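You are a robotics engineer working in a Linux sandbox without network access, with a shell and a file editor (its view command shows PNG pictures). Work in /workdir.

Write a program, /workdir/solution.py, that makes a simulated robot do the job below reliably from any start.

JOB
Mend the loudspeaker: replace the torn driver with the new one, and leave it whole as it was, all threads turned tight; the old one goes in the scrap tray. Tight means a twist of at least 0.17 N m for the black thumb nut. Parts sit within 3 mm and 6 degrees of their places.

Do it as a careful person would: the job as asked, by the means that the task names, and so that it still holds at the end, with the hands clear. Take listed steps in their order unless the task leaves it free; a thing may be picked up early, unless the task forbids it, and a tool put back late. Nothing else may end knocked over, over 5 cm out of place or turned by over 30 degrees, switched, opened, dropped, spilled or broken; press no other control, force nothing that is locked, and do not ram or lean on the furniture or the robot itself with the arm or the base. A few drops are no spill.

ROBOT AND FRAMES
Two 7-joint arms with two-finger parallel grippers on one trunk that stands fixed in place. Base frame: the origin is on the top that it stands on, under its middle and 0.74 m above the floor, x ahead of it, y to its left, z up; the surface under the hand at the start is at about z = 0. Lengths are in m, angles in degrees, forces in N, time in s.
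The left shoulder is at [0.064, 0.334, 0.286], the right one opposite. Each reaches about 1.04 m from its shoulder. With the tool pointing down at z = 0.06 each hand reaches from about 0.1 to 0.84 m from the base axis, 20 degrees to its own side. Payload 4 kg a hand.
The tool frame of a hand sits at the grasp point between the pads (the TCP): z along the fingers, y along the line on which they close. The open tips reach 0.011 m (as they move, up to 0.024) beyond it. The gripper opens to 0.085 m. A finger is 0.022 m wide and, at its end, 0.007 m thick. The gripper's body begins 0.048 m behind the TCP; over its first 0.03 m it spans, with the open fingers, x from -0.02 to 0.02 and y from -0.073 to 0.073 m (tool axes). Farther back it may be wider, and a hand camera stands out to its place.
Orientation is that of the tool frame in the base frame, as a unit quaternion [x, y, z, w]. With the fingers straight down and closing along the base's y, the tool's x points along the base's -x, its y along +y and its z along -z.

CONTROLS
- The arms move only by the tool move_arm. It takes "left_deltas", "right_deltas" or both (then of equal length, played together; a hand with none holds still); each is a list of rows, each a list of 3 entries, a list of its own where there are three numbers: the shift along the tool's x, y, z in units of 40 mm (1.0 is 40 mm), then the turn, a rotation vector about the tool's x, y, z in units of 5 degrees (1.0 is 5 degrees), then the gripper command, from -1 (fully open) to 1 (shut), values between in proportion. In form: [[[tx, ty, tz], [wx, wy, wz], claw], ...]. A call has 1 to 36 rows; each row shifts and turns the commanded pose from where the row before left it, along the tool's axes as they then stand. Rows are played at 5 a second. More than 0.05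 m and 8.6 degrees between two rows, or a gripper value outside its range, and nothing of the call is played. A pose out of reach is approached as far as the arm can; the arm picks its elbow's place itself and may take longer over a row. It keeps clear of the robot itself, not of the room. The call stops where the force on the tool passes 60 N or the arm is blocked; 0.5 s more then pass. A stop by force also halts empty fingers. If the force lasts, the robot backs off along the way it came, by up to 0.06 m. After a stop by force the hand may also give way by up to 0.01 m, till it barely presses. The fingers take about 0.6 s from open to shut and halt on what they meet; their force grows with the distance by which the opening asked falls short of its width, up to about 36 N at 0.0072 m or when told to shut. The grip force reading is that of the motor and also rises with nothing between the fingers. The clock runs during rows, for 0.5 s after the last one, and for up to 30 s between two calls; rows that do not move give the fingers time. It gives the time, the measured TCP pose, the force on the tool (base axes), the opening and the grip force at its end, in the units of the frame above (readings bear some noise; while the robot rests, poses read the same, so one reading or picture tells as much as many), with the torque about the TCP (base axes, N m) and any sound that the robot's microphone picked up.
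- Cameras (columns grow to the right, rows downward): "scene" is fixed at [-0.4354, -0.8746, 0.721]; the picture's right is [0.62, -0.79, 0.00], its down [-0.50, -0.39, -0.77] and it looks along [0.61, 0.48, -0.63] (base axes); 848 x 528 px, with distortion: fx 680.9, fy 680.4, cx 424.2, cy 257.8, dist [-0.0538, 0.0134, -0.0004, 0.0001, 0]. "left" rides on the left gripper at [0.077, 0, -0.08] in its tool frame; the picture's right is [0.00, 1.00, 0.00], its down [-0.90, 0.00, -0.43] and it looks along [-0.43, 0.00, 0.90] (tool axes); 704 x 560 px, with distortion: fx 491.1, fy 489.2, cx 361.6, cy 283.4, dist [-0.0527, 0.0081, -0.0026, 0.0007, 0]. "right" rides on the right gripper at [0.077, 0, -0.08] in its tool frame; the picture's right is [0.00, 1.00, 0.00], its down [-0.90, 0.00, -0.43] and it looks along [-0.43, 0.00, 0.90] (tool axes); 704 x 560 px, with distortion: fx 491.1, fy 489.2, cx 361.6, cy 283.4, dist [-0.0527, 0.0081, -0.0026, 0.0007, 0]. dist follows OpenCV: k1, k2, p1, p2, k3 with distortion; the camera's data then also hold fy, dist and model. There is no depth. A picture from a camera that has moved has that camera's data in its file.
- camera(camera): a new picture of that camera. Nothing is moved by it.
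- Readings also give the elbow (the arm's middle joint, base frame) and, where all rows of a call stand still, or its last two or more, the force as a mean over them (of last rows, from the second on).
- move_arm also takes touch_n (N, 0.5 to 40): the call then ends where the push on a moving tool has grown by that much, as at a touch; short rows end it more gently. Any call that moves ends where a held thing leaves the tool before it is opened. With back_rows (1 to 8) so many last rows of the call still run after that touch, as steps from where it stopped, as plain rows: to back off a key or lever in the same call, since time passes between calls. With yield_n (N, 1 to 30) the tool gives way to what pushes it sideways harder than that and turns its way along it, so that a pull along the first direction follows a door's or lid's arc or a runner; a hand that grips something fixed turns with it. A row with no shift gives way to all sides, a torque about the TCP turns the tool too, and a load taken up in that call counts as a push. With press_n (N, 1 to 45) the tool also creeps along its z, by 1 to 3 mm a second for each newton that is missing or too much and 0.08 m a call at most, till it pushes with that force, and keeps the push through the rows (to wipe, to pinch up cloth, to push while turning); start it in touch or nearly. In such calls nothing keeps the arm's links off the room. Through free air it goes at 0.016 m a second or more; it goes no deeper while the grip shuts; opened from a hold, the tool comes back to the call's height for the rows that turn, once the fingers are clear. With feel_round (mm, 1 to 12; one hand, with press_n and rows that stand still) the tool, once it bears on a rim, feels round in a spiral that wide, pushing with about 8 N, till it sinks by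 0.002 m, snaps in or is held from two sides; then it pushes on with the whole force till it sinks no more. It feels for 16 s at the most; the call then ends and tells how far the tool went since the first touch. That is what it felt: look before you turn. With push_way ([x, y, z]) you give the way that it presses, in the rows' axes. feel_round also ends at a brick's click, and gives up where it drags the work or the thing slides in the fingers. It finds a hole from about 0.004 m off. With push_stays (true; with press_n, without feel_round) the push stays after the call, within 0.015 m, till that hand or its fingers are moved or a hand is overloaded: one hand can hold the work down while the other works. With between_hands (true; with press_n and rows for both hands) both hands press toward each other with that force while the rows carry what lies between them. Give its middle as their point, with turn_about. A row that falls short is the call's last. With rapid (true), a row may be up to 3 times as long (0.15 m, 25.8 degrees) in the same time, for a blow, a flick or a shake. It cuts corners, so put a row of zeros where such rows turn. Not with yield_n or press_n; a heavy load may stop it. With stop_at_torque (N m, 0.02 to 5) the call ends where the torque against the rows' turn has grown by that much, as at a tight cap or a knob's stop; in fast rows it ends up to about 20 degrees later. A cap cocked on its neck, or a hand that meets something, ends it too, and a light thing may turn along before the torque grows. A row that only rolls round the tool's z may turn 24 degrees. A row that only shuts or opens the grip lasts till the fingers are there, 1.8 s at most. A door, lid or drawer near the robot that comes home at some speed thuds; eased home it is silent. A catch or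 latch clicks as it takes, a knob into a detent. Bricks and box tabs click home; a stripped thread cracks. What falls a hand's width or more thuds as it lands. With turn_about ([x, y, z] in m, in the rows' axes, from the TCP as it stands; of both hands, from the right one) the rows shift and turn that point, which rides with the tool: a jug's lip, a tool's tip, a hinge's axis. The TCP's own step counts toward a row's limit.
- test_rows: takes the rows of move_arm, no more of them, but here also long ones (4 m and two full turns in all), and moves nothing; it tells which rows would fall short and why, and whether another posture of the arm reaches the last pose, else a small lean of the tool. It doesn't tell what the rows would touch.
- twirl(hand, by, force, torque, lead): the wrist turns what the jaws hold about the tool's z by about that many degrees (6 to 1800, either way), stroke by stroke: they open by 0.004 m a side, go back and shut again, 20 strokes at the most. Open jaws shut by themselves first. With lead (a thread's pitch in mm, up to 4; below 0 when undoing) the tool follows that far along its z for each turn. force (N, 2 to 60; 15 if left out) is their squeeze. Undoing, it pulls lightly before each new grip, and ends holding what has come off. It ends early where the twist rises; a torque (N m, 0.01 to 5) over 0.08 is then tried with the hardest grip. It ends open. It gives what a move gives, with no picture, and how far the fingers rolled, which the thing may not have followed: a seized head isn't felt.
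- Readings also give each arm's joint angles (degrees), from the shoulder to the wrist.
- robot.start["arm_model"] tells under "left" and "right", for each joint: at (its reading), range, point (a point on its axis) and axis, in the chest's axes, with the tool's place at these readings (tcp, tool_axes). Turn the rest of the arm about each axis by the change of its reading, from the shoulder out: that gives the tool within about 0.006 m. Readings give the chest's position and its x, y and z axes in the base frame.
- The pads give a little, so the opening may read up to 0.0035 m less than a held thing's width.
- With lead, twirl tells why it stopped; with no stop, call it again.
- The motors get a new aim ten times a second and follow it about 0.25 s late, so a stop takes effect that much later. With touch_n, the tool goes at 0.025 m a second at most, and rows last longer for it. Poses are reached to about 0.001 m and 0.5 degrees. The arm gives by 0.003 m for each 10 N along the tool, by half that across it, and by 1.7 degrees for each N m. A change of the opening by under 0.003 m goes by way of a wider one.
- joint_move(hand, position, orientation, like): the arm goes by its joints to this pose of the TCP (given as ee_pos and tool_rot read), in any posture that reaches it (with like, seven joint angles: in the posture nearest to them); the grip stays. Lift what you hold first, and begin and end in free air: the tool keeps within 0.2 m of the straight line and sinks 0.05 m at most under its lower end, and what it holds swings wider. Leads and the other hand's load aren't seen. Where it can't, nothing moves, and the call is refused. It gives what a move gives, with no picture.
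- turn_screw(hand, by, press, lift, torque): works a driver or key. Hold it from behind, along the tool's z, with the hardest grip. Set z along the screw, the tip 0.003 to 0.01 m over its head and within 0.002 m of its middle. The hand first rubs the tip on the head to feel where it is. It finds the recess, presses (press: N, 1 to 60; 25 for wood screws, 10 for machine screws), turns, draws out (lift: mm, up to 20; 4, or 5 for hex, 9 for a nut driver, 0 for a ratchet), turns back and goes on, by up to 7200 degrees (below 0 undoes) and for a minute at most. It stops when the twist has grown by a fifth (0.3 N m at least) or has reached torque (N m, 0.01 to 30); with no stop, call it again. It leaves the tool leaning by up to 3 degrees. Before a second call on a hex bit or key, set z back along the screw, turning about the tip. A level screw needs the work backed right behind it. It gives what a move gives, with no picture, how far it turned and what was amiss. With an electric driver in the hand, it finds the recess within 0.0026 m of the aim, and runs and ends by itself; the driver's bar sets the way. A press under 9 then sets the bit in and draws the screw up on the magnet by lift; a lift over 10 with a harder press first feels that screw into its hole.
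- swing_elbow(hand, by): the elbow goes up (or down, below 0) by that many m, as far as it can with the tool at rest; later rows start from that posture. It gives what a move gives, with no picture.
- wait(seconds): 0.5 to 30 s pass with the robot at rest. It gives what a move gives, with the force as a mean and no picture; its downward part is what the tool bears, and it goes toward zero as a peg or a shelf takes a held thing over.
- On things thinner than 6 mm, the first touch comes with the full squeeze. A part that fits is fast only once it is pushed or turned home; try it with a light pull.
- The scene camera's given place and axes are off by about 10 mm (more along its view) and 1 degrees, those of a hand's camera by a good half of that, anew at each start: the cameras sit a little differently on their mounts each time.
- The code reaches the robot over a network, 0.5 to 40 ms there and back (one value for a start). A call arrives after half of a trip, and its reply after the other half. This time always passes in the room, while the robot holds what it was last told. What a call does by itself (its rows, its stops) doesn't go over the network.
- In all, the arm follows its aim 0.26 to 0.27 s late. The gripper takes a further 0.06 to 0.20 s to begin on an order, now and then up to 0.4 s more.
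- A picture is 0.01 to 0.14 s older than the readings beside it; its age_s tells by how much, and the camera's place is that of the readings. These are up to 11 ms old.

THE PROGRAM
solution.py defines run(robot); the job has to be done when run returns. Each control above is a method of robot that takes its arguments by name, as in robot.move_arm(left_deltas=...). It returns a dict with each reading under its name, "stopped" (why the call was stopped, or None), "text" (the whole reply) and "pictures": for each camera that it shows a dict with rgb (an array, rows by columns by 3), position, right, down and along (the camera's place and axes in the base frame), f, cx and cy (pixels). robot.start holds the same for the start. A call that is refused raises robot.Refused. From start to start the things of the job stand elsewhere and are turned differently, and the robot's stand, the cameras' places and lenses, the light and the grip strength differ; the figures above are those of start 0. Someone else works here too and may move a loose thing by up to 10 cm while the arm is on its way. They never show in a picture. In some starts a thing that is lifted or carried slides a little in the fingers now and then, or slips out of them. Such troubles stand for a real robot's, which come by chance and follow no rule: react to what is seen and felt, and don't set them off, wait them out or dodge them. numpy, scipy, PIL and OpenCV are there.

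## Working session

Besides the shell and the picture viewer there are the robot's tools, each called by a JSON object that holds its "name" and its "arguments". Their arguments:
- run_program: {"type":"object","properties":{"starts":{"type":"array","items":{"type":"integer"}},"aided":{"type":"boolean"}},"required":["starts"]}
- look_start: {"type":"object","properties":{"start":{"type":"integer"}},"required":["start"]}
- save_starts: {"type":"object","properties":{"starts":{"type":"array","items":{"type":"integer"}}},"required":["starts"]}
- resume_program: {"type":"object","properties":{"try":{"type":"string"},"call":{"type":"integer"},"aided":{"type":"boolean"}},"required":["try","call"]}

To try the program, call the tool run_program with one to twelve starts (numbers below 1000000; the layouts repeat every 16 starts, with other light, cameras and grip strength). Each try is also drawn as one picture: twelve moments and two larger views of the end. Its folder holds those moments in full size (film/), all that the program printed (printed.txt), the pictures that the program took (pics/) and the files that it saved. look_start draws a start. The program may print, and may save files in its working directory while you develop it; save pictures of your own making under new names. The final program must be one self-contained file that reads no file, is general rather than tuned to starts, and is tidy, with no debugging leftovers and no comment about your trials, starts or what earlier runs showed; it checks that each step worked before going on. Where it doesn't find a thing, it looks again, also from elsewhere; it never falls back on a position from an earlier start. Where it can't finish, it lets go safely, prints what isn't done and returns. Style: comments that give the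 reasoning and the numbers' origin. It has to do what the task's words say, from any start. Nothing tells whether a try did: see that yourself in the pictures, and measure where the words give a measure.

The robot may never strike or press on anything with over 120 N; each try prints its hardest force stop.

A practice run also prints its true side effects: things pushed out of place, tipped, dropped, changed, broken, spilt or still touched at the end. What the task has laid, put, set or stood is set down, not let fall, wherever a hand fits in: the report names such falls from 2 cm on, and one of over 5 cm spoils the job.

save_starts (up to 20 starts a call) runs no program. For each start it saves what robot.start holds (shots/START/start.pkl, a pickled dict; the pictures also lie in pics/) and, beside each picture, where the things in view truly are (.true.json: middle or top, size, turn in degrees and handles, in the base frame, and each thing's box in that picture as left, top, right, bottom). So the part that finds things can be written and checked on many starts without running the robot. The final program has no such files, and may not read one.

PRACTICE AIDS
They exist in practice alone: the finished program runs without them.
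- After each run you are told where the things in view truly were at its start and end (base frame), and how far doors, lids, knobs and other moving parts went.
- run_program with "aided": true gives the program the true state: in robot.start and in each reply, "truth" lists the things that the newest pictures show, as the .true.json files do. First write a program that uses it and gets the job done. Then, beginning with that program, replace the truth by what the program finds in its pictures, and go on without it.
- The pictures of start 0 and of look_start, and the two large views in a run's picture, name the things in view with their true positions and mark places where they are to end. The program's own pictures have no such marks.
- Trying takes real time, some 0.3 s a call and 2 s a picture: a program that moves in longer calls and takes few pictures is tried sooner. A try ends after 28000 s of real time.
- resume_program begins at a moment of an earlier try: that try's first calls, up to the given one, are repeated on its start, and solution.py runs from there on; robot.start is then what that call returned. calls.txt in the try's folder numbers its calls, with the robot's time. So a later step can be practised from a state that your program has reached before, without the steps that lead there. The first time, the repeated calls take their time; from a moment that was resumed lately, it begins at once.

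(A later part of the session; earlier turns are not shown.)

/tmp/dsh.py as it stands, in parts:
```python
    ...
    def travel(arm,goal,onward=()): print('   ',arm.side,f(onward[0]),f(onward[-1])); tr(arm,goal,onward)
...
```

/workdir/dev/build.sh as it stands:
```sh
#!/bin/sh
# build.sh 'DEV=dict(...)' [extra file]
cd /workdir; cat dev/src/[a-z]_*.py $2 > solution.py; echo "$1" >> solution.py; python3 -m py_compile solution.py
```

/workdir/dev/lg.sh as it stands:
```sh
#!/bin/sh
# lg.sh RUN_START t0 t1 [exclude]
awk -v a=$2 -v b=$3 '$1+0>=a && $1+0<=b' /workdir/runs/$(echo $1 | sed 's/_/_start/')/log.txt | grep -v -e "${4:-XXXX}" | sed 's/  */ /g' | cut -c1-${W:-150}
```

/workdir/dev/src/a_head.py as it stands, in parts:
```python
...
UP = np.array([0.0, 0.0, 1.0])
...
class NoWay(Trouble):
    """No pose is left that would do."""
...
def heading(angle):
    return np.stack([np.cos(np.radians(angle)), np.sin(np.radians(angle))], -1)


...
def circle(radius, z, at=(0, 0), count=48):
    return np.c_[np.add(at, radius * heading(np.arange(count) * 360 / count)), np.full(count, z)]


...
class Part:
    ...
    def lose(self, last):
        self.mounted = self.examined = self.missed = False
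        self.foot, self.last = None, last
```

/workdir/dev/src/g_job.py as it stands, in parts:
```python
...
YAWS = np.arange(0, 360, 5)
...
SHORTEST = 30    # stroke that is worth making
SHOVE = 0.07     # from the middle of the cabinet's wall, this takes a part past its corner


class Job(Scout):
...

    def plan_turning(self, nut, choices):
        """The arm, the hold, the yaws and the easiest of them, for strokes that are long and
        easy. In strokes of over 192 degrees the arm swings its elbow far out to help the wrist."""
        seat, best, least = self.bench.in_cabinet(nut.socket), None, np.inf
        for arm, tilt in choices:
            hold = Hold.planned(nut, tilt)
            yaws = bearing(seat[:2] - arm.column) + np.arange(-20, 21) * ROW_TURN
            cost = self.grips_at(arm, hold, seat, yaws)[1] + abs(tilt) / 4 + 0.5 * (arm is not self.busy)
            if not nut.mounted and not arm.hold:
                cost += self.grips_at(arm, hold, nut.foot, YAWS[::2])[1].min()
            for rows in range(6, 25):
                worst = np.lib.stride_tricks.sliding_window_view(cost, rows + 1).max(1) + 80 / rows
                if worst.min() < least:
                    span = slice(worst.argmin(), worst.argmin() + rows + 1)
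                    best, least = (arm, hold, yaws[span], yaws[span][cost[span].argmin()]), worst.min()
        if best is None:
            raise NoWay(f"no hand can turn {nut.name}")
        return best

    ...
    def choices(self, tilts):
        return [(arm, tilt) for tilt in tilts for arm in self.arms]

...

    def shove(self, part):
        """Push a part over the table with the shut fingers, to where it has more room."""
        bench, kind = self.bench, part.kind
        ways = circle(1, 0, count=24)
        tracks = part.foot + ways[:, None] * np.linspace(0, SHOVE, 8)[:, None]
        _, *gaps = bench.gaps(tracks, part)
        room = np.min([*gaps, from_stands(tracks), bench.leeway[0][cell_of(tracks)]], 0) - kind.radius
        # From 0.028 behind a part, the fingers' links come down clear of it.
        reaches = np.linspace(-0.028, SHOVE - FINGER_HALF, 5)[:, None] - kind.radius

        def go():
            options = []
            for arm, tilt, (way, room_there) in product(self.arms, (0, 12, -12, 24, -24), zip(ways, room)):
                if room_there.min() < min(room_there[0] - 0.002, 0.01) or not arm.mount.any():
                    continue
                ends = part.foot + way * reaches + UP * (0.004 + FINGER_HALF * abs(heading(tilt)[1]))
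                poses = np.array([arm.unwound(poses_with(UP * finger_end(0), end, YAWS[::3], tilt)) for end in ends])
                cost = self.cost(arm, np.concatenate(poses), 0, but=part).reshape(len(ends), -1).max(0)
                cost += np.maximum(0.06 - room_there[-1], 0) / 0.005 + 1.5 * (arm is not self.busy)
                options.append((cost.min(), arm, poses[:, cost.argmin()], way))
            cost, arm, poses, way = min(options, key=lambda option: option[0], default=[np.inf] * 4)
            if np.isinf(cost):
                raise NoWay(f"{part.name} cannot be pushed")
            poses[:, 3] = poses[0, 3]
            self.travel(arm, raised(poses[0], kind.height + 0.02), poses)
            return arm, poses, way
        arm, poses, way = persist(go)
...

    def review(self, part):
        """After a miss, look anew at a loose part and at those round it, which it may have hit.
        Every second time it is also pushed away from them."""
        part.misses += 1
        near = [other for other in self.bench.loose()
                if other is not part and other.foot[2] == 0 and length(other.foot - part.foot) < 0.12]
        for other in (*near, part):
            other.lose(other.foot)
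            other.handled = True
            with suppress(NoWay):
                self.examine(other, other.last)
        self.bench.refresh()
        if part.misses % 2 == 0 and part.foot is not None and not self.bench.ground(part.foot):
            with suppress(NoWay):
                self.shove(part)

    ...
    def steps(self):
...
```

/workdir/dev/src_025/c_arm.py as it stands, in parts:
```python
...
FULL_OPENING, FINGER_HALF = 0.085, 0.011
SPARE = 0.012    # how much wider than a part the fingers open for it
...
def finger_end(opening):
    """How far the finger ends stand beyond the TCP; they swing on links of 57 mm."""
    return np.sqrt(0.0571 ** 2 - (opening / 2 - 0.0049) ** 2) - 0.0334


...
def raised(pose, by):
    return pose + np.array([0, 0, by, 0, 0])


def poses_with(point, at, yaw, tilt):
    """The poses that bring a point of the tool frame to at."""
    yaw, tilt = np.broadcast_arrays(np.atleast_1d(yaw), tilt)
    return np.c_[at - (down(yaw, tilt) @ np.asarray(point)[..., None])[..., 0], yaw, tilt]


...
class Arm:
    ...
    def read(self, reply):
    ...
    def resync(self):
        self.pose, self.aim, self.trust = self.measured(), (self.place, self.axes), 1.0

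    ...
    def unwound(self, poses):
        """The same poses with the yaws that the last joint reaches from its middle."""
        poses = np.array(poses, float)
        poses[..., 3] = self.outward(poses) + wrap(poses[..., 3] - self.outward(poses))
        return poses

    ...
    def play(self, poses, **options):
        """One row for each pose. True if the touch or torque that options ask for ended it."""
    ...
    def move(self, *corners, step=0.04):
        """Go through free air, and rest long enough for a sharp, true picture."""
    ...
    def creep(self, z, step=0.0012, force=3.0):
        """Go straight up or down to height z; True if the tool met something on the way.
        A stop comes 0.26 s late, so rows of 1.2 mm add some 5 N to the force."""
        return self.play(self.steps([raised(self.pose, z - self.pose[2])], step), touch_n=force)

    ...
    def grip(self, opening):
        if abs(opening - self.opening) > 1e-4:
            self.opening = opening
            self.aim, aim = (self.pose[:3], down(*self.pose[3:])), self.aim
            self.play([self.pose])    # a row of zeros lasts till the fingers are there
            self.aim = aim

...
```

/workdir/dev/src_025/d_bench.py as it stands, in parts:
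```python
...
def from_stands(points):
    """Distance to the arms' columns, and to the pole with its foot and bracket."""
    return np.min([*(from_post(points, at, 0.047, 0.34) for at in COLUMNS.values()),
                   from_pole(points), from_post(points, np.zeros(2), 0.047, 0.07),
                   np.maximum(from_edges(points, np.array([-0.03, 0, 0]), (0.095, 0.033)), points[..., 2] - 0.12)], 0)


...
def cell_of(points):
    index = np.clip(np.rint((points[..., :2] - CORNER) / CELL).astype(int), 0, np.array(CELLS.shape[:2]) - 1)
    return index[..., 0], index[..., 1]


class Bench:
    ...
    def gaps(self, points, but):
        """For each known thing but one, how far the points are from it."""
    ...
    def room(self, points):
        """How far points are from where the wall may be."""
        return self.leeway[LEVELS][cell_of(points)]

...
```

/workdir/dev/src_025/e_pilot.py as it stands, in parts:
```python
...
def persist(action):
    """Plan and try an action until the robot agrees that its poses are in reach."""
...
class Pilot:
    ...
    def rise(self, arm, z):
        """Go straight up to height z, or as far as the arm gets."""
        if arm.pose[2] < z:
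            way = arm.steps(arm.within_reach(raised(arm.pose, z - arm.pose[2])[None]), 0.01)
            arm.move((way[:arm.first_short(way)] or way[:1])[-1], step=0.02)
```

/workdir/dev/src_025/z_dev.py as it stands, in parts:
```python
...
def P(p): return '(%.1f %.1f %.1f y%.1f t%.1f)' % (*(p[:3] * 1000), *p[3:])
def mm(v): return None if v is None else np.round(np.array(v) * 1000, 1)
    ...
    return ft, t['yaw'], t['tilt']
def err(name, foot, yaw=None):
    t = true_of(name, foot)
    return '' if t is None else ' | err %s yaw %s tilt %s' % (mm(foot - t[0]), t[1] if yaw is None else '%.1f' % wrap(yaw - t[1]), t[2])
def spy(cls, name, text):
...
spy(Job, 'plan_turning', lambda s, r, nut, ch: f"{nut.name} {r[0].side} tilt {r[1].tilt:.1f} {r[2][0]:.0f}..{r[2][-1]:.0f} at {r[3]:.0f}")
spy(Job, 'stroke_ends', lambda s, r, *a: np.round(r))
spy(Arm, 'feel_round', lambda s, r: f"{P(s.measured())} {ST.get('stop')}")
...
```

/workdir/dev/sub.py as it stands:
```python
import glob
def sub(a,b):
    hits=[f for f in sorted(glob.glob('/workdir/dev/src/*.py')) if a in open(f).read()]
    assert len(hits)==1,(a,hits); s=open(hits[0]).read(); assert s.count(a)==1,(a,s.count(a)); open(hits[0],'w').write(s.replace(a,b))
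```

```bash
cd /workdir; python3 - <<'E'
exec(open('/workdir/dev/sub.py').read())
s=open('/workdir/dev/src/g_job.py').read()
a=s.index("    def shove(self, part):"); b=s.index("    def review(self, part):")
s=s[:a]+'''    def shove(self, part):
        """Push a part over the table with the shut fingers, to where it has more room."""
        def go():
            arm, poses, way = self.plan_shove(part)
            self.travel(arm, raised(poses[0], part.kind.height + 0.02), poses)
            return arm, poses, way
        arm, poses, way = persist(go)
        arm.grip(0)
        if arm.creep(poses[0, 2]):
            arm.blocked.append(poses[0])
        else:
            part.lose(part.foot + way * SHOVES[len(poses) - 1])
            if arm.play(arm.steps(poses[-1:], 0.002), touch_n=3):    # the cabinet would slide at 4 N
                arm.resync()
            arm.move(arm.pose - np.r_[way * 0.02, 0, 0], step=0.01)
        self.rise(arm, poses[0, 2] + part.kind.height + 0.02)
        arm.grip(part.kind.width + SPARE)

'''+s[b:]
open('/workdir/dev/src/g_job.py','w').write(s)
sub('''    def plan_turning(self, nut, choices):''','''    def plan_shove(self, part):
        """The arm, its poses and the direction for a push that gets a part most room. On its
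        way it may brush other parts, but it has to stay on table that is known to be bare."""
        bench, radius, best, least = self.bench, part.kind.radius, None, np.inf
        for way in circle(1, 0, count=24):
            track = part.foot + way * np.maximum(SHOVES, 0)
            (_, *gaps), known = bench.gaps(track, part), bench.leeway[0][cell_of(track)]
            cramped = np.maximum(radius + 0.06 - np.min([*gaps, known, from_stands(track)], 0), 0) / 0.005
            cramped += np.maximum.accumulate(np.where(known < min(known[0], radius), np.inf, cramped))
            for arm, tilt in self.choices((0, 12, -12, 24, -24)):
                ends = part.foot + way * (SHOVES - radius - FINGER_HALF) + UP * (0.004 + FINGER_HALF * heading(abs(tilt))[1])
                poses = np.array([poses_with(UP * finger_end(0), end, YAWS[::3], tilt) for end in ends])
                poses[..., 3] = arm.unwound(poses[0])[:, 3]
                cost = self.cost(arm, np.concatenate(poses), 0, but=part).reshape(len(ends), -1)
                cost = (np.maximum.accumulate(cost) + cramped[:, None])[2:] + 1.5 * (arm is not self.busy)
                if arm.mount.any() and cost.min() < least:
                    stop, yaw = np.unravel_index(cost.argmin(), cost.shape)
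                    best, least = (arm, poses[:stop + 3, yaw], way), cost.min()
        if best is None:
            raise NoWay(f"{part.name} cannot be pushed")
        return best

    def plan_turning(self, nut, choices):''')
sub('''SHOVE = 0.07     # from the middle of the cabinet's wall, this takes a part past its corner
''','''# A push begins where the fingers come down clear of a part. It goes on by up to half the cabinet.
SHOVES = np.linspace(-0.017, 0.07, 5)[:, None]
''')
E
python3 /tmp/dsh.py
```

```text
224 nut 1 78.83467446934266 [ 0.07 -0.64  0.  ] cab [  0.03  -0.55 268.83] []
    right (0.017 -0.647 0.030 y-75 t-24) (0.060 -0.647 0.030 y-75 t-24)
    shoved to [ 0.1  -0.64  0.  ] 3.3s
    no grip gets hold of nut 1 as it lies
    right (0.057 -0.682 0.029 y-90 t-12) (0.088 -0.651 0.029 y-90 t-12)
    shoved to [ 0.11 -0.62  0.  ] 3.1s
   pick nut 1 on the table right (0.116 -0.619 0.031 y3 t-6) (0.040 -0.702 0.031 y-100 t-6) 2.7 0.4 0.8s
    grip (0.116 -0.619 0.031 y3 t-6) 78.83467446934266
235 the grille 165.84649941935675 [ 0.16 -0.03  0.  ] cab [  0.09  -0.18 143.25] [('nut 1', array([ 0.06, -0.05])), ('nut 3', array([0.04, 0.01])), ('the new driver', array([0.01, 0.07]))]
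    left (0.219 0.032 0.027 y-60 t0) (0.188 0.001 0.027 y-60 t0)
    shoved to [ 0.14 -0.05  0.  ] 6.5s
   pick the grille on the table right (0.142 -0.040 0.036 y83 t-36) (0.177 -0.485 0.036 y-120 t-36) 7.1 1.9 0.7s
    grip (0.142 -0.040 0.036 y83 t-36) 165.84649941935675
251 the grille 180 [ 0.18 -0.02  0.  ] cab [  0.08  -0.18 143.61] [('nut 1', array([ 0.04, -0.04])), ('the new driver', array([-0.01,  0.05]))]
    left (0.235 0.038 0.029 y-90 t-12) (0.189 -0.008 0.029 y-90 t-12)
    shoved to [ 0.14 -0.05  0.  ] 5.9s
   pick the grille on the table right (0.146 -0.047 0.027 y28 t-24) (0.016 -0.520 0.027 y-180 t-24) 2.2 4.1 1.4s
    grip (0.146 -0.047 0.027 y28 t-24) 180
245 the grille 180 [ 0.19 -0.02  0.  ] cab [ 0.15  0.15 76.05] [('nut 1', array([ 0.03, -0.  ])), ('nut 2', array([ 0.03, -0.06])), ('nut 3', array([-0.01,  0.04]))]
    left (0.230 0.045 0.034 y-120 t-24) (0.186 -0.031 0.034 y-120 t-24)
    shoved to [ 0.16 -0.08  0.  ] 6.7s
   pick the grille on the table left (0.162 -0.078 0.027 y-165 t24) (-0.064 0.500 0.027 y0 t24) 1.5 1.2 1.0s
    grip (0.162 -0.078 0.027 y-165 t24) 180
226 the grille 11.57574026907365 [ 0.23 -0.06  0.  ] cab [  0.2   -0.23 286.49] [('nut 2', array([-0.01,  0.02])), ('nut 3', array([0.05, 0.08]))]
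    left (0.171 -0.119 0.031 y-75 t0) (0.217 -0.073 0.031 y-75 t0)
    shoved to [ 0.26 -0.03  0.  ] 5.4s
   pick the grille on the table left (0.266 -0.025 0.032 y-150 t6) (0.320 0.139 0.025 y-60 t-6) 0.6 inf 1.5s
    grip (0.266 -0.025 0.032 y-150 t6) 0
233 the grille 180 [ 0.15 -0.17  0.  ] cab [  0.24  -0.28 306.41] [('nut 2', array([0.07, 0.09])), ('nut 3', array([-0.01,  0.01]))]
    right (0.228 -0.134 0.030 y90 t-24) (0.165 -0.151 0.030 y90 t-24)
    shoved to [ 0.1  -0.18  0.  ] 4.5s
   pick the grille on the table left (0.106 -0.178 0.027 y-189 t24) (0.278 0.157 0.027 y60 t24) 2.0 1.0 0.6s
    grip (0.106 -0.178 0.027 y-189 t24) 180
238 nut 2 19.05624975417298 [ 0.24 -0.17  0.  ] cab [ 0.25 -0.26  0.32] []
    left (0.292 -0.163 0.030 y-105 t24) (0.248 -0.163 0.030 y-105 t24)
    shoved to [ 0.22 -0.17  0.  ] 4.8s
    no grip gets hold of nut 2 as it lies
    left (0.178 -0.175 0.030 y-105 t24) (0.262 -0.152 0.030 y-105 t24)
    shoved to [ 0.29 -0.15  0.  ] 3.9s
   pick nut 2 on the table left (0.292 -0.150 0.043 y40 t-24) (0.222 0.008 0.039 y-80 t-43) 11.2 0.8 0.5s
    grip (0.292 -0.150 0.043 y40 t-24) 0
```

```bash
cd /workdir; python3 - <<'E'
exec(open('/workdir/dev/sub.py').read())
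sub('''            arm, poses, way = self.plan_shove(part)
''','''            arm, poses, way = self.plan_shove(part)
            arm.grip(0)
''')
sub('''        arm, poses, way = persist(go)
        arm.grip(0)
''','''        arm, poses, way = persist(go)
''')
sub('''        self.rise(arm, poses[0, 2] + part.kind.height + 0.02)
        arm.grip(part.kind.width + SPARE)
''','''        self.rise(arm, poses[0, 2] + part.kind.height + 0.02)
''')
sub('''spy(Job, 'stroke_ends',''','''spy(Job, 'plan_shove', lambda s, r, part: f"{part.name} {r[0].side} {P(r[1][0])} {P(r[1][-1])}")
spy(Job, 'review', lambda s, r, part: f"{part.name} misses {part.misses} {mm(part.foot)} lean {part.kind.lean}" + err(part.name, part.foot))
spy(Job, 'stroke_ends',''')
sub('''def err(name, foot, yaw=None):
''','''def err(name, foot, yaw=None):
    if foot is None: return ''
''')
E
python3 dev/stub.py 0 0 11 3 2>&1 | grep -e layout -e sim -e Trying -e Error; sh dev/build.sh 'DEV=dict(drop=0.1, limit=5500)'; cp -r dev/src dev/src_026
```

```text
layout 0
  sim 1395 cpu 10
layout 11
  sim 1587 cpu 23
layout 3
  sim 1374 cpu 14
```

{"name": "run_program", "arguments": {"starts": [256,257,258,259,260,261,262,263,264,265,267,283], "aided": true}}

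```text
start 256: the program ran to its end; ended at 2007 s after 1052 calls; force stops 0; side effects: none; picture: runs/026_start256/film.png
truly, at the start (base frame, m): loudspeaker cabinet middle [0.023, -0.55, 0.051], turned -91.0 degrees; new driver middle [0.156, -0.381, 0.019], turned -56.0 degrees; round grille middle [0.039, -0.551, 0.097], turned -91.0 degrees; black thumb nut middle [0.074, -0.551, 0.104], turned -91.0 degrees; black thumb nut middle [0.007, -0.588, 0.104], turned -91.0 degrees; black thumb nut middle [0.009, -0.512, 0.104], turned -91.0 degrees; scrap tray top [0.184, -0.562, 0.004], turned 98.0 degrees; loudspeaker leaflet middle [0.4, -0.416, 0.133], turned -97.0 degrees; camera bracket middle [0.275, 0.18, 0.045], turned -90.0 degrees; slotted parts holder middle [0.275, 0.22, 0.012], turned -90.0 degrees
truly, at the end (base frame, m): loudspeaker cabinet middle [0.027, -0.55, 0.051], turned -107.0 degrees; round grille middle [0.042, -0.554, 0.097], turned -107.0 degrees; black thumb nut middle [0.075, -0.565, 0.104], turned -1.0 degrees; black thumb nut middle [0.001, -0.582, 0.104], turned -81.0 degrees; black thumb nut middle [0.024, -0.509, 0.104], turned 132.0 degrees; torn driver middle [0.182, -0.562, 0.023], turned -112.0 degrees; scrap tray top [0.184, -0.562, 0.004], turned 98.0 degrees; scrap tray middle [0.184, -0.562, 0.013], turned 98.0 degrees; loudspeaker leaflet middle [0.4, -0.416, 0.133], turned -97.0 degrees; camera bracket middle [0.275, 0.18, 0.045], turned -90.0 degrees; slotted parts holder middle [0.275, 0.22, 0.012], turned -90.0 degrees
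243 Trying to take off nut 1: index 16 is out of bounds for axis 0 with size 16
BUG IndexError('index 16 is out of bounds for axis 0 with size 16')
882 Trying to put the spacer ring on the table: it left the fingers
1510 Trying to screw on nut 2: index 20 is out of bounds for axis 0 with size 20
BUG IndexError('index 20 is out of bounds for axis 0 with size 20')
1784 Trying to screw on nut 3: index 16 is out of bounds for axis 0 with size 16
BUG IndexError('index 16 is out of bounds for axis 0 with size 16')
2003 The loudspeaker is mended.

start 257: the program ran to its end; ended at 1890 s after 1026 calls; force stops 0; side effects: none; picture: runs/026_start257/film.png
truly, at the start (base frame, m): loudspeaker cabinet middle [0.156, -0.2, 0.051], turned -98.0 degrees; new driver middle [0.291, -0.581, 0.019], turned -74.0 degrees; round grille middle [0.172, -0.202, 0.097], turned -98.0 degrees; black thumb nut middle [0.207, -0.207, 0.104], turned -98.0 degrees; black thumb nut middle [0.136, -0.235, 0.104], turned -98.0 degrees; black thumb nut middle [0.147, -0.16, 0.104], turned -98.0 degrees; scrap tray top [0.423, -0.513, 0.004], turned 22.0 degrees; loudspeaker leaflet middle [0.518, -0.136, 0.133], turned -53.0 degrees; scrap tray middle [0.423, -0.513, 0.013], turned 22.0 degrees
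truly, at the end (base frame, m): loudspeaker cabinet middle [0.151, -0.202, 0.051], turned -105.0 degrees; round grille middle [0.168, -0.206, 0.097], turned -105.0 degrees; black thumb nut middle [0.201, -0.215, 0.104], turned 49.0 degrees; black thumb nut middle [0.127, -0.235, 0.11], turned -49.0 degrees; black thumb nut middle [0.146, -0.162, 0.104], turned -22.0 degrees; torn driver middle [0.422, -0.511, 0.023], turned -139.0 degrees; scrap tray top [0.423, -0.513, 0.004], turned 22.0 degrees; loudspeaker leaflet middle [0.518, -0.136, 0.133], turned -53.0 degrees; scrap tray middle [0.423, -0.513, 0.013], turned 22.0 degrees
1100 Trying to put the spacer ring in its place: it left the fingers (injected)
1818 Trying to screw on nut 3: the hand cannot turn nut 3 in this grip
1822 Trying to screw on nut 3: no arm gets there
1822 Trying to screw on nut 3: no arm gets there
1822 Trying to screw on nut 3: no arm gets there
1822 Trying to screw on nut 3: no arm gets there
1822 Trying to screw on nut 3: no arm gets there
1822 Not done: screw on nut 3

start 258: the program ran to its end; ended at 1868 s after 780 calls; force stops 0; side effects: none; picture: runs/026_start258/film.png
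truly, at the start (base frame, m): loudspeaker cabinet middle [0.197, -0.237, 0.051], turned -74.0 degrees; new driver middle [0.164, -0.465, 0.019], turned -129.0 degrees; round grille middle [0.212, -0.233, 0.097], turned -74.0 degrees; black thumb nut middle [0.246, -0.223, 0.104], turned -74.0 degrees; black thumb nut middle [0.193, -0.278, 0.104], turned -74.0 degrees; black thumb nut middle [0.172, -0.205, 0.104], turned -74.0 degrees; scrap tray top [0.419, -0.443, 0.004], turned 0.0 degrees; loudspeaker leaflet middle [0.501, -0.176, 0.133], turned -39.0 degrees; scrap tray middle [0.419, -0.443, 0.013], turned 0.0 degrees
truly, at the end (base frame, m): loudspeaker cabinet middle [0.197, -0.237, 0.051], turned -74.0 degrees; round grille middle [0.196, 0.173, 0.012], turned -131.0 degrees; black thumb nut middle [0.36, -0.299, 0.015], turned 170.0 degrees; black thumb nut middle [0.281, 0.04, 0.015], turned -46.0 degrees; torn driver middle [0.419, -0.447, 0.023], turned -161.0 degrees; scrap tray top [0.419, -0.443, 0.004], turned 0.0 degrees
904 Trying to put the grille on the table: it left the fingers (injected)
1243 Trying to put the grille in its place: it left the fingers (injected)
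1335 Trying to put the grille in its place: stopped in row 8 (left hand): the arm was blocked (upper arm on something outside); the commanded pose is now the measured one
1487 Trying to put the grille in its place: no grip gets hold of the grille as it lies
1538 Trying to put the grille in its place: no grip gets hold of the grille as it lies
1662 Trying to put the grille in its place: no grip gets hold of the grille as it lies
1712 Trying to put the grille in its place: no grip gets hold of the grille as it lies
1848 Trying to put the grille in its place: no grip gets hold of the grille as it lies
1848 Not done: put the grille in its place; screw on nut 1; screw on nut 2; screw on nut 3

start 259: the program ran to its end; ended at 1815 s after 744 calls; force stops 0; side effects: none; picture: runs/026_start259/film.png
truly, at the start (base frame, m): loudspeaker cabinet middle [0.207, -0.256, 0.051], turned -101.0 degrees; new driver middle [0.265, -0.481, 0.019], turned 165.0 degrees; round grille middle [0.222, -0.259, 0.097], turned -101.0 degrees; black thumb nut middle [0.257, -0.266, 0.104], turned -101.0 degrees; black thumb nut middle [0.185, -0.291, 0.104], turned -101.0 degrees; black thumb nut middle [0.199, -0.216, 0.104], turned -101.0 degrees; scrap tray top [0.407, -0.414, 0.004], turned 83.0 degrees; loudspeaker leaflet middle [0.5, -0.138, 0.133], turned -39.0 degrees; scrap tray middle [0.407, -0.414, 0.013], turned 83.0 degrees
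truly, at the end (base frame, m): loudspeaker cabinet middle [0.207, -0.257, 0.051], turned -101.0 degrees; new driver middle [0.214, -0.258, 0.078], turned 61.0 degrees; red spacer ring middle [0.214, -0.257, 0.099], turned -102.0 degrees; round grille middle [0.224, -0.44, 0.012], turned 31.0 degrees; black thumb nut middle [0.237, -0.091, 0.011], turned 48.0 degrees; black thumb nut middle [0.202, 0.002, 0.015], turned -58.0 degrees; black thumb nut middle [0.36, -0.26, 0.015], turned -28.0 degrees; torn driver middle [0.406, -0.415, 0.023], turned 49.0 degrees; scrap tray top [0.407, -0.414, 0.004], turned 83.0 degrees; scrap tray middle [0.407, -0.414, 0.013], turned 83.0 degrees; loudspeaker leaflet middle [0.5, -0.138, 0.133], turned -39.0 degrees
927 Trying to put the grille on the table: it left the fingers (injected)
1189 Trying to put the grille in its place: it left the fingers (injected)
1433 Trying to put the grille in its place: no grip gets hold of the grille as it lies
1484 Trying to put the grille in its place: no grip gets hold of the grille as it lies
1612 Trying to put the grille in its place: no grip gets hold of the grille as it lies
1650 Trying to put the grille in its place: no grip gets hold of the grille as it lies
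1795 Trying to put the grille in its place: no grip gets hold of the grille as it lies
1795 Not done: put the grille in its place; screw on nut 1; screw on nut 2; screw on nut 3

start 260: the program ran to its end; ended at 2082 s after 875 calls; force stops 0; side effects: none; picture: runs/026_start260/film.png
truly, at the start (base frame, m): loudspeaker cabinet middle [0.222, -0.246, 0.051], turned -114.0 degrees; new driver middle [0.188, -0.437, 0.019], turned 138.0 degrees; round grille middle [0.236, -0.252, 0.097], turned -114.0 degrees; black thumb nut middle [0.268, -0.266, 0.104], turned -114.0 degrees; black thumb nut middle [0.192, -0.274, 0.104], turned -114.0 degrees; black thumb nut middle [0.223, -0.205, 0.104], turned -114.0 degrees; scrap tray top [0.383, -0.399, 0.004], turned 143.0 degrees; loudspeaker leaflet middle [0.472, -0.185, 0.133], turned -46.0 degrees; scrap tray middle [0.383, -0.399, 0.013], turned 143.0 degrees
truly, at the end (base frame, m): loudspeaker cabinet middle [0.222, -0.246, 0.051], turned -114.0 degrees; round grille middle [0.22, -0.253, 0.097], turned 126.0 degrees; black thumb nut middle [0.068, 0.023, 0.011], turned -51.0 degrees; black thumb nut middle [0.1, -0.16, 0.015], turned 178.0 degrees; black thumb nut middle [0.18, -0.079, 0.015], turned 53.0 degrees; torn driver middle [0.383, -0.401, 0.023], turned -114.0 degrees; scrap tray top [0.383, -0.399, 0.004], turned 143.0 degrees; wrist camera middle [-0.184, 0.099, 0.014], turned -45.0 degrees; red end stop middle [-0.24, 0.0, 0.007], turned -45.0 degrees; loudspeaker leaflet middle [0.472, -0.185, 0.133], turned -46.0 degrees
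370 Trying to take off nut 1: index 16 is out of bounds for axis 0 with size 16
BUG IndexError('index 16 is out of bounds for axis 0 with size 16')
968 Trying to put the grille on the table: it left the fingers (injected)
1330 Trying to put the grille in its place: it left the fingers (injected)
1487 Trying to screw on nut 1: nut 1 has fallen over
1495 Trying to screw on nut 1: no grip gets hold of nut 1 as it lies
1535 Trying to screw on nut 1: no grip gets hold of nut 1 as it lies
1609 Trying to screw on nut 1: the left hand touches something
1611 Trying to screw on nut 1: no grip gets hold of nut 1 as it lies
1647 Trying to screw on nut 1: no grip gets hold of nut 1 as it lies
1866 Trying to screw on nut 1: stopped in row 13 (left hand): the arm was blocked (upper arm on something outside); the commanded pose is now the measured one
1923 Trying to screw on nut 1: no grip gets hold of nut 1 as it lies
1952 Trying to screw on nut 1: no grip gets hold of nut 1 as it lies
1989 Trying to screw on nut 1: no grip gets hold of nut 1 as it lies
2032 Trying to screw on nut 1: no grip gets hold of nut 1 as it lies
2070 Trying to screw on nut 1: no grip gets hold of nut 1 as it lies
2070 Not done: screw on nut 1; screw on nut 2; screw on nut 3

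start 261: the program ran to its end; ended at 5502 s after 2235 calls; force stops 0; side effects: source nut1 on the floor; picture: runs/026_start261/film.png
truly, at the start (base frame, m): loudspeaker cabinet middle [0.161, 0.154, 0.051], turned 77.0 degrees; new driver middle [0.016, 0.11, 0.019], turned -139.0 degrees; round grille middle [0.146, 0.157, 0.097], turned 77.0 degrees; black thumb nut middle [0.111, 0.165, 0.104], turned 77.0 degrees; black thumb nut middle [0.184, 0.187, 0.104], turned 77.0 degrees; black thumb nut middle [0.167, 0.113, 0.104], turned 77.0 degrees; scrap tray top [0.223, 0.416, 0.004], turned -60.0 degrees; scrap tray middle [0.223, 0.416, 0.013], turned -60.0 degrees
truly, at the end (base frame, m): loudspeaker cabinet middle [0.161, 0.152, 0.051], turned 76.0 degrees; round grille middle [0.157, 0.145, 0.097], turned -164.0 degrees; black thumb nut middle [0.112, 0.165, 0.104], turned 172.0 degrees; black thumb nut middle [0.596, -0.35, -0.725], turned -124.0 degrees; black thumb nut middle [0.166, 0.112, 0.104], turned -129.0 degrees; torn driver middle [0.22, 0.417, 0.023], turned -133.0 degrees; scrap tray top [0.223, 0.416, 0.004], turned -60.0 degrees; loudspeaker leaflet middle [-0.172, 0.105, 0.133], turned 91.0 degrees
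882 Trying to put the grille on the table: it left the fingers (injected)
1388 Trying to put the grille in its place: it left the fingers (injected)
2842 Trying to screw on nut 3: nut 3 is not to be seen
3154 Trying to screw on nut 3: no grip gets hold of nut 3 as it lies
3744 Trying to screw on nut 3: nut 3 is not to be seen
4256 Trying to screw on nut 3: nut 3 is not to be seen
4812 Trying to screw on nut 3: nut 3 is not to be seen
4942 Trying to screw on nut 3: no grip gets hold of nut 3 as it lies
5502 Trying to screw on nut 3: dev time limit
BUG RuntimeError('dev time limit')
5502 Trying to screw on nut 3: dev time limit
BUG RuntimeError('dev time limit')
5502 Trying to screw on nut 3: dev time limit
BUG RuntimeError('dev time limit')
5502 Trying to screw on nut 3: dev time limit
BUG RuntimeError('dev time limit')
5502 Trying to screw on nut 3: dev time limit
BUG RuntimeError('dev time limit')
5502 Not done: screw on nut 3

start 262: the program ran to its end; ended at 1910 s after 941 calls; force stops 0; side effects: none; picture: runs/026_start262/film.png
truly, at the start (base frame, m): loudspeaker cabinet middle [0.209, -0.282, 0.051], turned -52.0 degrees; new driver middle [0.23, -0.502, 0.019], turned -67.0 degrees; round grille middle [0.221, -0.273, 0.097], turned -52.0 degrees; black thumb nut middle [0.249, -0.251, 0.104], turned -52.0 degrees; black thumb nut middle [0.221, -0.322, 0.104], turned -52.0 degrees; black thumb nut middle [0.173, -0.262, 0.104], turned -52.0 degrees; scrap tray top [0.382, -0.382, 0.004], turned -45.0 degrees; loudspeaker leaflet middle [0.341, -0.016, 0.133], turned -44.0 degrees; scrap tray middle [0.382, -0.382, 0.013], turned -45.0 degrees
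truly, at the end (base frame, m): loudspeaker cabinet middle [0.21, -0.282, 0.051], turned -51.0 degrees; round grille middle [0.222, -0.272, 0.097], turned -51.0 degrees; black thumb nut middle [0.25, -0.25, 0.104], turned 14.0 degrees; black thumb nut middle [0.222, -0.321, 0.104], turned 87.0 degrees; black thumb nut middle [0.174, -0.262, 0.104], turned -6.0 degrees; torn driver middle [0.385, -0.379, 0.023], turned -61.0 degrees; scrap tray top [0.382, -0.382, 0.004], turned -45.0 degrees; scrap tray middle [0.382, -0.382, 0.013], turned -45.0 degrees; loudspeaker leaflet middle [0.341, -0.016, 0.133], turned -44.0 degrees
935 Trying to put the spacer ring on the table: it left the fingers (injected)
1907 The loudspeaker is mended.

start 263: the program ran to its end; ended at 2398 s after 1134 calls; force stops 0; side effects: none; picture: runs/026_start263/film.png
truly, at the start (base frame, m): loudspeaker cabinet middle [0.228, -0.359, 0.051], turned -61.0 degrees; new driver middle [0.335, -0.569, 0.019], turned 21.0 degrees; round grille middle [0.242, -0.351, 0.097], turned -61.0 degrees; black thumb nut middle [0.273, -0.334, 0.104], turned -61.0 degrees; black thumb nut middle [0.234, -0.399, 0.104], turned -61.0 degrees; black thumb nut middle [0.197, -0.333, 0.104], turned -61.0 degrees; scrap tray top [0.453, -0.452, 0.004], turned -45.0 degrees; loudspeaker leaflet middle [0.405, -0.11, 0.133], turned -34.0 degrees; scrap tray middle [0.453, -0.452, 0.013], turned -45.0 degrees
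truly, at the end (base frame, m): loudspeaker cabinet middle [0.231, -0.362, 0.051], turned -61.0 degrees; round grille middle [0.237, -0.367, 0.097], turned 179.0 degrees; black thumb nut middle [0.276, -0.337, 0.104], turned 66.0 degrees; black thumb nut middle [0.236, -0.402, 0.104], turned 1.0 degrees; black thumb nut middle [0.2, -0.335, 0.104], turned -51.0 degrees; torn driver middle [0.455, -0.461, 0.023], turned -52.0 degrees; scrap tray top [0.455, -0.466, 0.004], turned -41.0 degrees; loudspeaker leaflet middle [0.405, -0.11, 0.133], turned -34.0 degrees; scrap tray middle [0.455, -0.466, 0.013], turned -41.0 degrees
900 Trying to put the grille on the table: it left the fingers (injected)
1131 Trying to put the grille in its place: it left the fingers (injected)
1195 Trying to put the grille in its place: the fingers met something beside the grille
2395 The loudspeaker is mended.

start 264: the program ran to its end; ended at 2222 s after 1068 calls; force stops 0; side effects: none; picture: runs/026_start264/film.png
truly, at the start (base frame, m): loudspeaker cabinet middle [0.324, -0.312, 0.051], turned -14.0 degrees; round grille middle [0.328, -0.297, 0.097], turned -14.0 degrees; black thumb nut middle [0.337, -0.263, 0.104], turned -14.0 degrees; black thumb nut middle [0.357, -0.336, 0.104], turned -14.0 degrees; black thumb nut middle [0.283, -0.318, 0.104], turned -14.0 degrees; scrap tray top [0.453, -0.452, 0.004], turned -45.0 degrees; loudspeaker leaflet middle [0.499, -0.129, 0.133], turned -38.0 degrees; scrap tray middle [0.453, -0.452, 0.013], turned -45.0 degrees
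truly, at the end (base frame, m): loudspeaker cabinet middle [0.32, -0.307, 0.051], turned -21.0 degrees; round grille middle [0.313, -0.303, 0.097], turned 99.0 degrees; black thumb nut middle [0.338, -0.259, 0.104], turned 47.0 degrees; black thumb nut middle [0.35, -0.335, 0.104], turned 32.0 degrees; black thumb nut middle [0.279, -0.308, 0.104], turned 152.0 degrees; torn driver middle [0.454, -0.451, 0.023], turned 51.0 degrees; scrap tray top [0.453, -0.452, 0.004], turned -45.0 degrees; loudspeaker leaflet middle [0.499, -0.129, 0.133], turned -38.0 degrees; scrap tray middle [0.453, -0.452, 0.013], turned -45.0 degrees
806 Trying to put the grille on the table: it left the fingers (injected)
1102 Trying to put the grille in its place: it left the fingers
1190 Trying to put the grille in its place: it left the fingers
1271 Trying to put the grille in its place: it left the fingers (injected)
2219 The loudspeaker is mended.

start 265: the program ran to its end; ended at 1846 s after 752 calls; force stops 0; side effects: none; picture: runs/026_start265/film.png
truly, at the start (base frame, m): loudspeaker cabinet middle [0.232, -0.284, 0.051], turned -54.0 degrees; new driver middle [0.262, -0.516, 0.019], turned -11.0 degrees; round grille middle [0.244, -0.275, 0.097], turned -54.0 degrees; black thumb nut middle [0.273, -0.254, 0.104], turned -54.0 degrees; black thumb nut middle [0.242, -0.324, 0.104], turned -54.0 degrees; black thumb nut middle [0.197, -0.262, 0.104], turned -54.0 degrees; scrap tray top [0.391, -0.425, 0.004], turned 159.0 degrees; loudspeaker leaflet middle [0.509, -0.19, 0.133], turned -46.0 degrees; scrap tray middle [0.391, -0.425, 0.013], turned 159.0 degrees
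truly, at the end (base frame, m): 
959 Trying to put the grille on the table: it left the fingers (injected)
1250 Trying to put the grille in its place: it left the fingers (injected)
1468 Trying to put the grille in its place: no grip gets hold of the grille as it lies
1513 Trying to put the grille in its place: no grip gets hold of the grille as it lies
1645 Trying to put the grille in its place: no grip gets hold of the grille as it lies
1689 Trying to put the grille in its place: no grip gets hold of the grille as it lies
1824 Trying to put the grille in its place: no grip gets hold of the grille as it lies
1824 Not done: put the grille in its place; screw on nut 1; screw on nut 2; screw on nut 3

start 267: the program ran to its end; ended at 1944 s after 978 calls; force stops 0; side effects: none; picture: runs/026_start267/film.png
truly, at the start (base frame, m): loudspeaker cabinet middle [0.096, -0.167, 0.051], turned 144.0 degrees; new driver middle [0.168, 0.041, 0.019], turned 89.0 degrees; round grille middle [0.087, -0.18, 0.097], turned 144.0 degrees; black thumb nut middle [0.066, -0.208, 0.104], turned 144.0 degrees; black thumb nut middle [0.074, -0.132, 0.104], turned 144.0 degrees; black thumb nut middle [0.136, -0.177, 0.104], turned 144.0 degrees; scrap tray top [0.126, 0.169, 0.004], turned 37.0 degrees; red end stop middle [0.22, -0.62, 0.007], turned 90.0 degrees; red end stop middle [0.22, -0.68, 0.007], turned 90.0 degrees; silver thumb nut middle [0.22, -0.75, 0.009], turned 90.0 degrees
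truly, at the end (base frame, m): loudspeaker cabinet middle [0.093, -0.171, 0.051], turned 144.0 degrees; round grille middle [0.084, -0.183, 0.097], turned 144.0 degrees; black thumb nut middle [0.137, -0.5, 0.015], turned 167.0 degrees; black thumb nut middle [0.22, -0.021, 0.015], turned 104.0 degrees; black thumb nut middle [0.22, -0.261, 0.015], turned -152.0 degrees; torn driver middle [0.129, 0.167, 0.023], turned 74.0 degrees; scrap tray top [0.126, 0.169, 0.004], turned 37.0 degrees; wrist camera middle [0.11, -0.65, 0.014], turned 90.0 degrees; red end stop middle [0.22, -0.62, 0.007], turned 90.0 degrees; red end stop middle [0.22, -0.68, 0.007], turned 90.0 degrees; orange finger middle [0.06, -0.745, 0.037], turned 90.0 degrees; rubber fingertip middle [0.14, -0.75, 0.012], turned 90.0 degrees; camera bracket middle [-0.025, -0.73, 0.045], turned 90.0 degrees; silver thumb nut middle [0.22, -0.75, 0.009], turned 90.0 degrees; orange finger middle [0.06, -0.815, 0.037], turned 90.0 degrees; slotted parts holder middle [-0.025, -0.77, 0.012], turned 90.0 degrees
707 Trying to take off nut 1: the left arm fell short
1439 Trying to put the spacer ring in its place: it left the fingers (injected)
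1566 Trying to put the grille in its place: the left arm fell short
1587 Trying to screw on nut 1: no hand can turn nut 1
1676 Trying to screw on nut 1: no hand can turn nut 1
1790 Trying to screw on nut 1: no hand can turn nut 1
1864 Trying to screw on nut 1: no hand can turn nut 1
1939 Trying to screw on nut 1: no hand can turn nut 1
1939 Not done: screw on nut 1; screw on nut 2; screw on nut 3

start 283: the program ran to its end; ended at 2127 s after 958 calls; force stops 0; side effects: none; picture: runs/026_start283/film.png
truly, at the start (base frame, m): loudspeaker cabinet middle [0.096, -0.167, 0.051], turned 144.0 degrees; new driver middle [0.168, 0.041, 0.019], turned 89.0 degrees; round grille middle [0.087, -0.18, 0.097], turned 144.0 degrees; black thumb nut middle [0.066, -0.208, 0.104], turned 144.0 degrees; black thumb nut middle [0.074, -0.132, 0.104], turned 144.0 degrees; black thumb nut middle [0.136, -0.177, 0.104], turned 144.0 degrees; scrap tray top [0.126, 0.169, 0.004], turned 37.0 degrees
truly, at the end (base frame, m): loudspeaker cabinet middle [0.093, -0.169, 0.051], turned 144.0 degrees; new driver middle [0.089, -0.175, 0.078], turned 157.0 degrees; red spacer ring middle [0.089, -0.174, 0.099], turned 143.0 degrees; round grille middle [-0.026, -0.486, 0.012], turned -32.0 degrees; black thumb nut middle [0.262, -0.005, 0.011], turned 59.0 degrees; black thumb nut middle [0.218, -0.014, 0.015], turned -64.0 degrees; black thumb nut middle [0.22, -0.26, 0.015], turned -140.0 degrees; torn driver middle [0.128, 0.166, 0.023], turned 73.0 degrees; scrap tray top [0.126, 0.169, 0.004], turned 37.0 degrees; wrist camera middle [0.11, -0.65, 0.014], turned 90.0 degrees; camera bracket middle [-0.025, -0.73, 0.045], turned 90.0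 degrees; loudspeaker leaflet middle [-0.207, -0.167, 0.133], turned 95.0 degrees; slotted parts holder middle [-0.025, -0.77, 0.012], turned 90.0 degrees; rubber fingertip middle [0.14, -0.75, 0.012], turned 90.0 degrees
1138 Trying to put the grille on the table: it left the fingers (injected)
1445 Trying to put the grille in its place: it left the fingers (injected)
1539 Trying to put the grille in its place: the fingers shut to 0.013 on the grille
1773 Trying to put the grille in its place: no grip gets hold of the grille as it lies
1804 Trying to put the grille in its place: no grip gets hold of the grille as it lies
1914 Trying to put the grille in its place: no grip gets hold of the grille as it lies
1972 Trying to put the grille in its place: no grip gets hold of the grille as it lies
2105 Trying to put the grille in its place: no grip gets hold of the grille as it lies
2105 Not done: put the grille in its place; screw on nut 1; screw on nut 2; screw on nut 3
```

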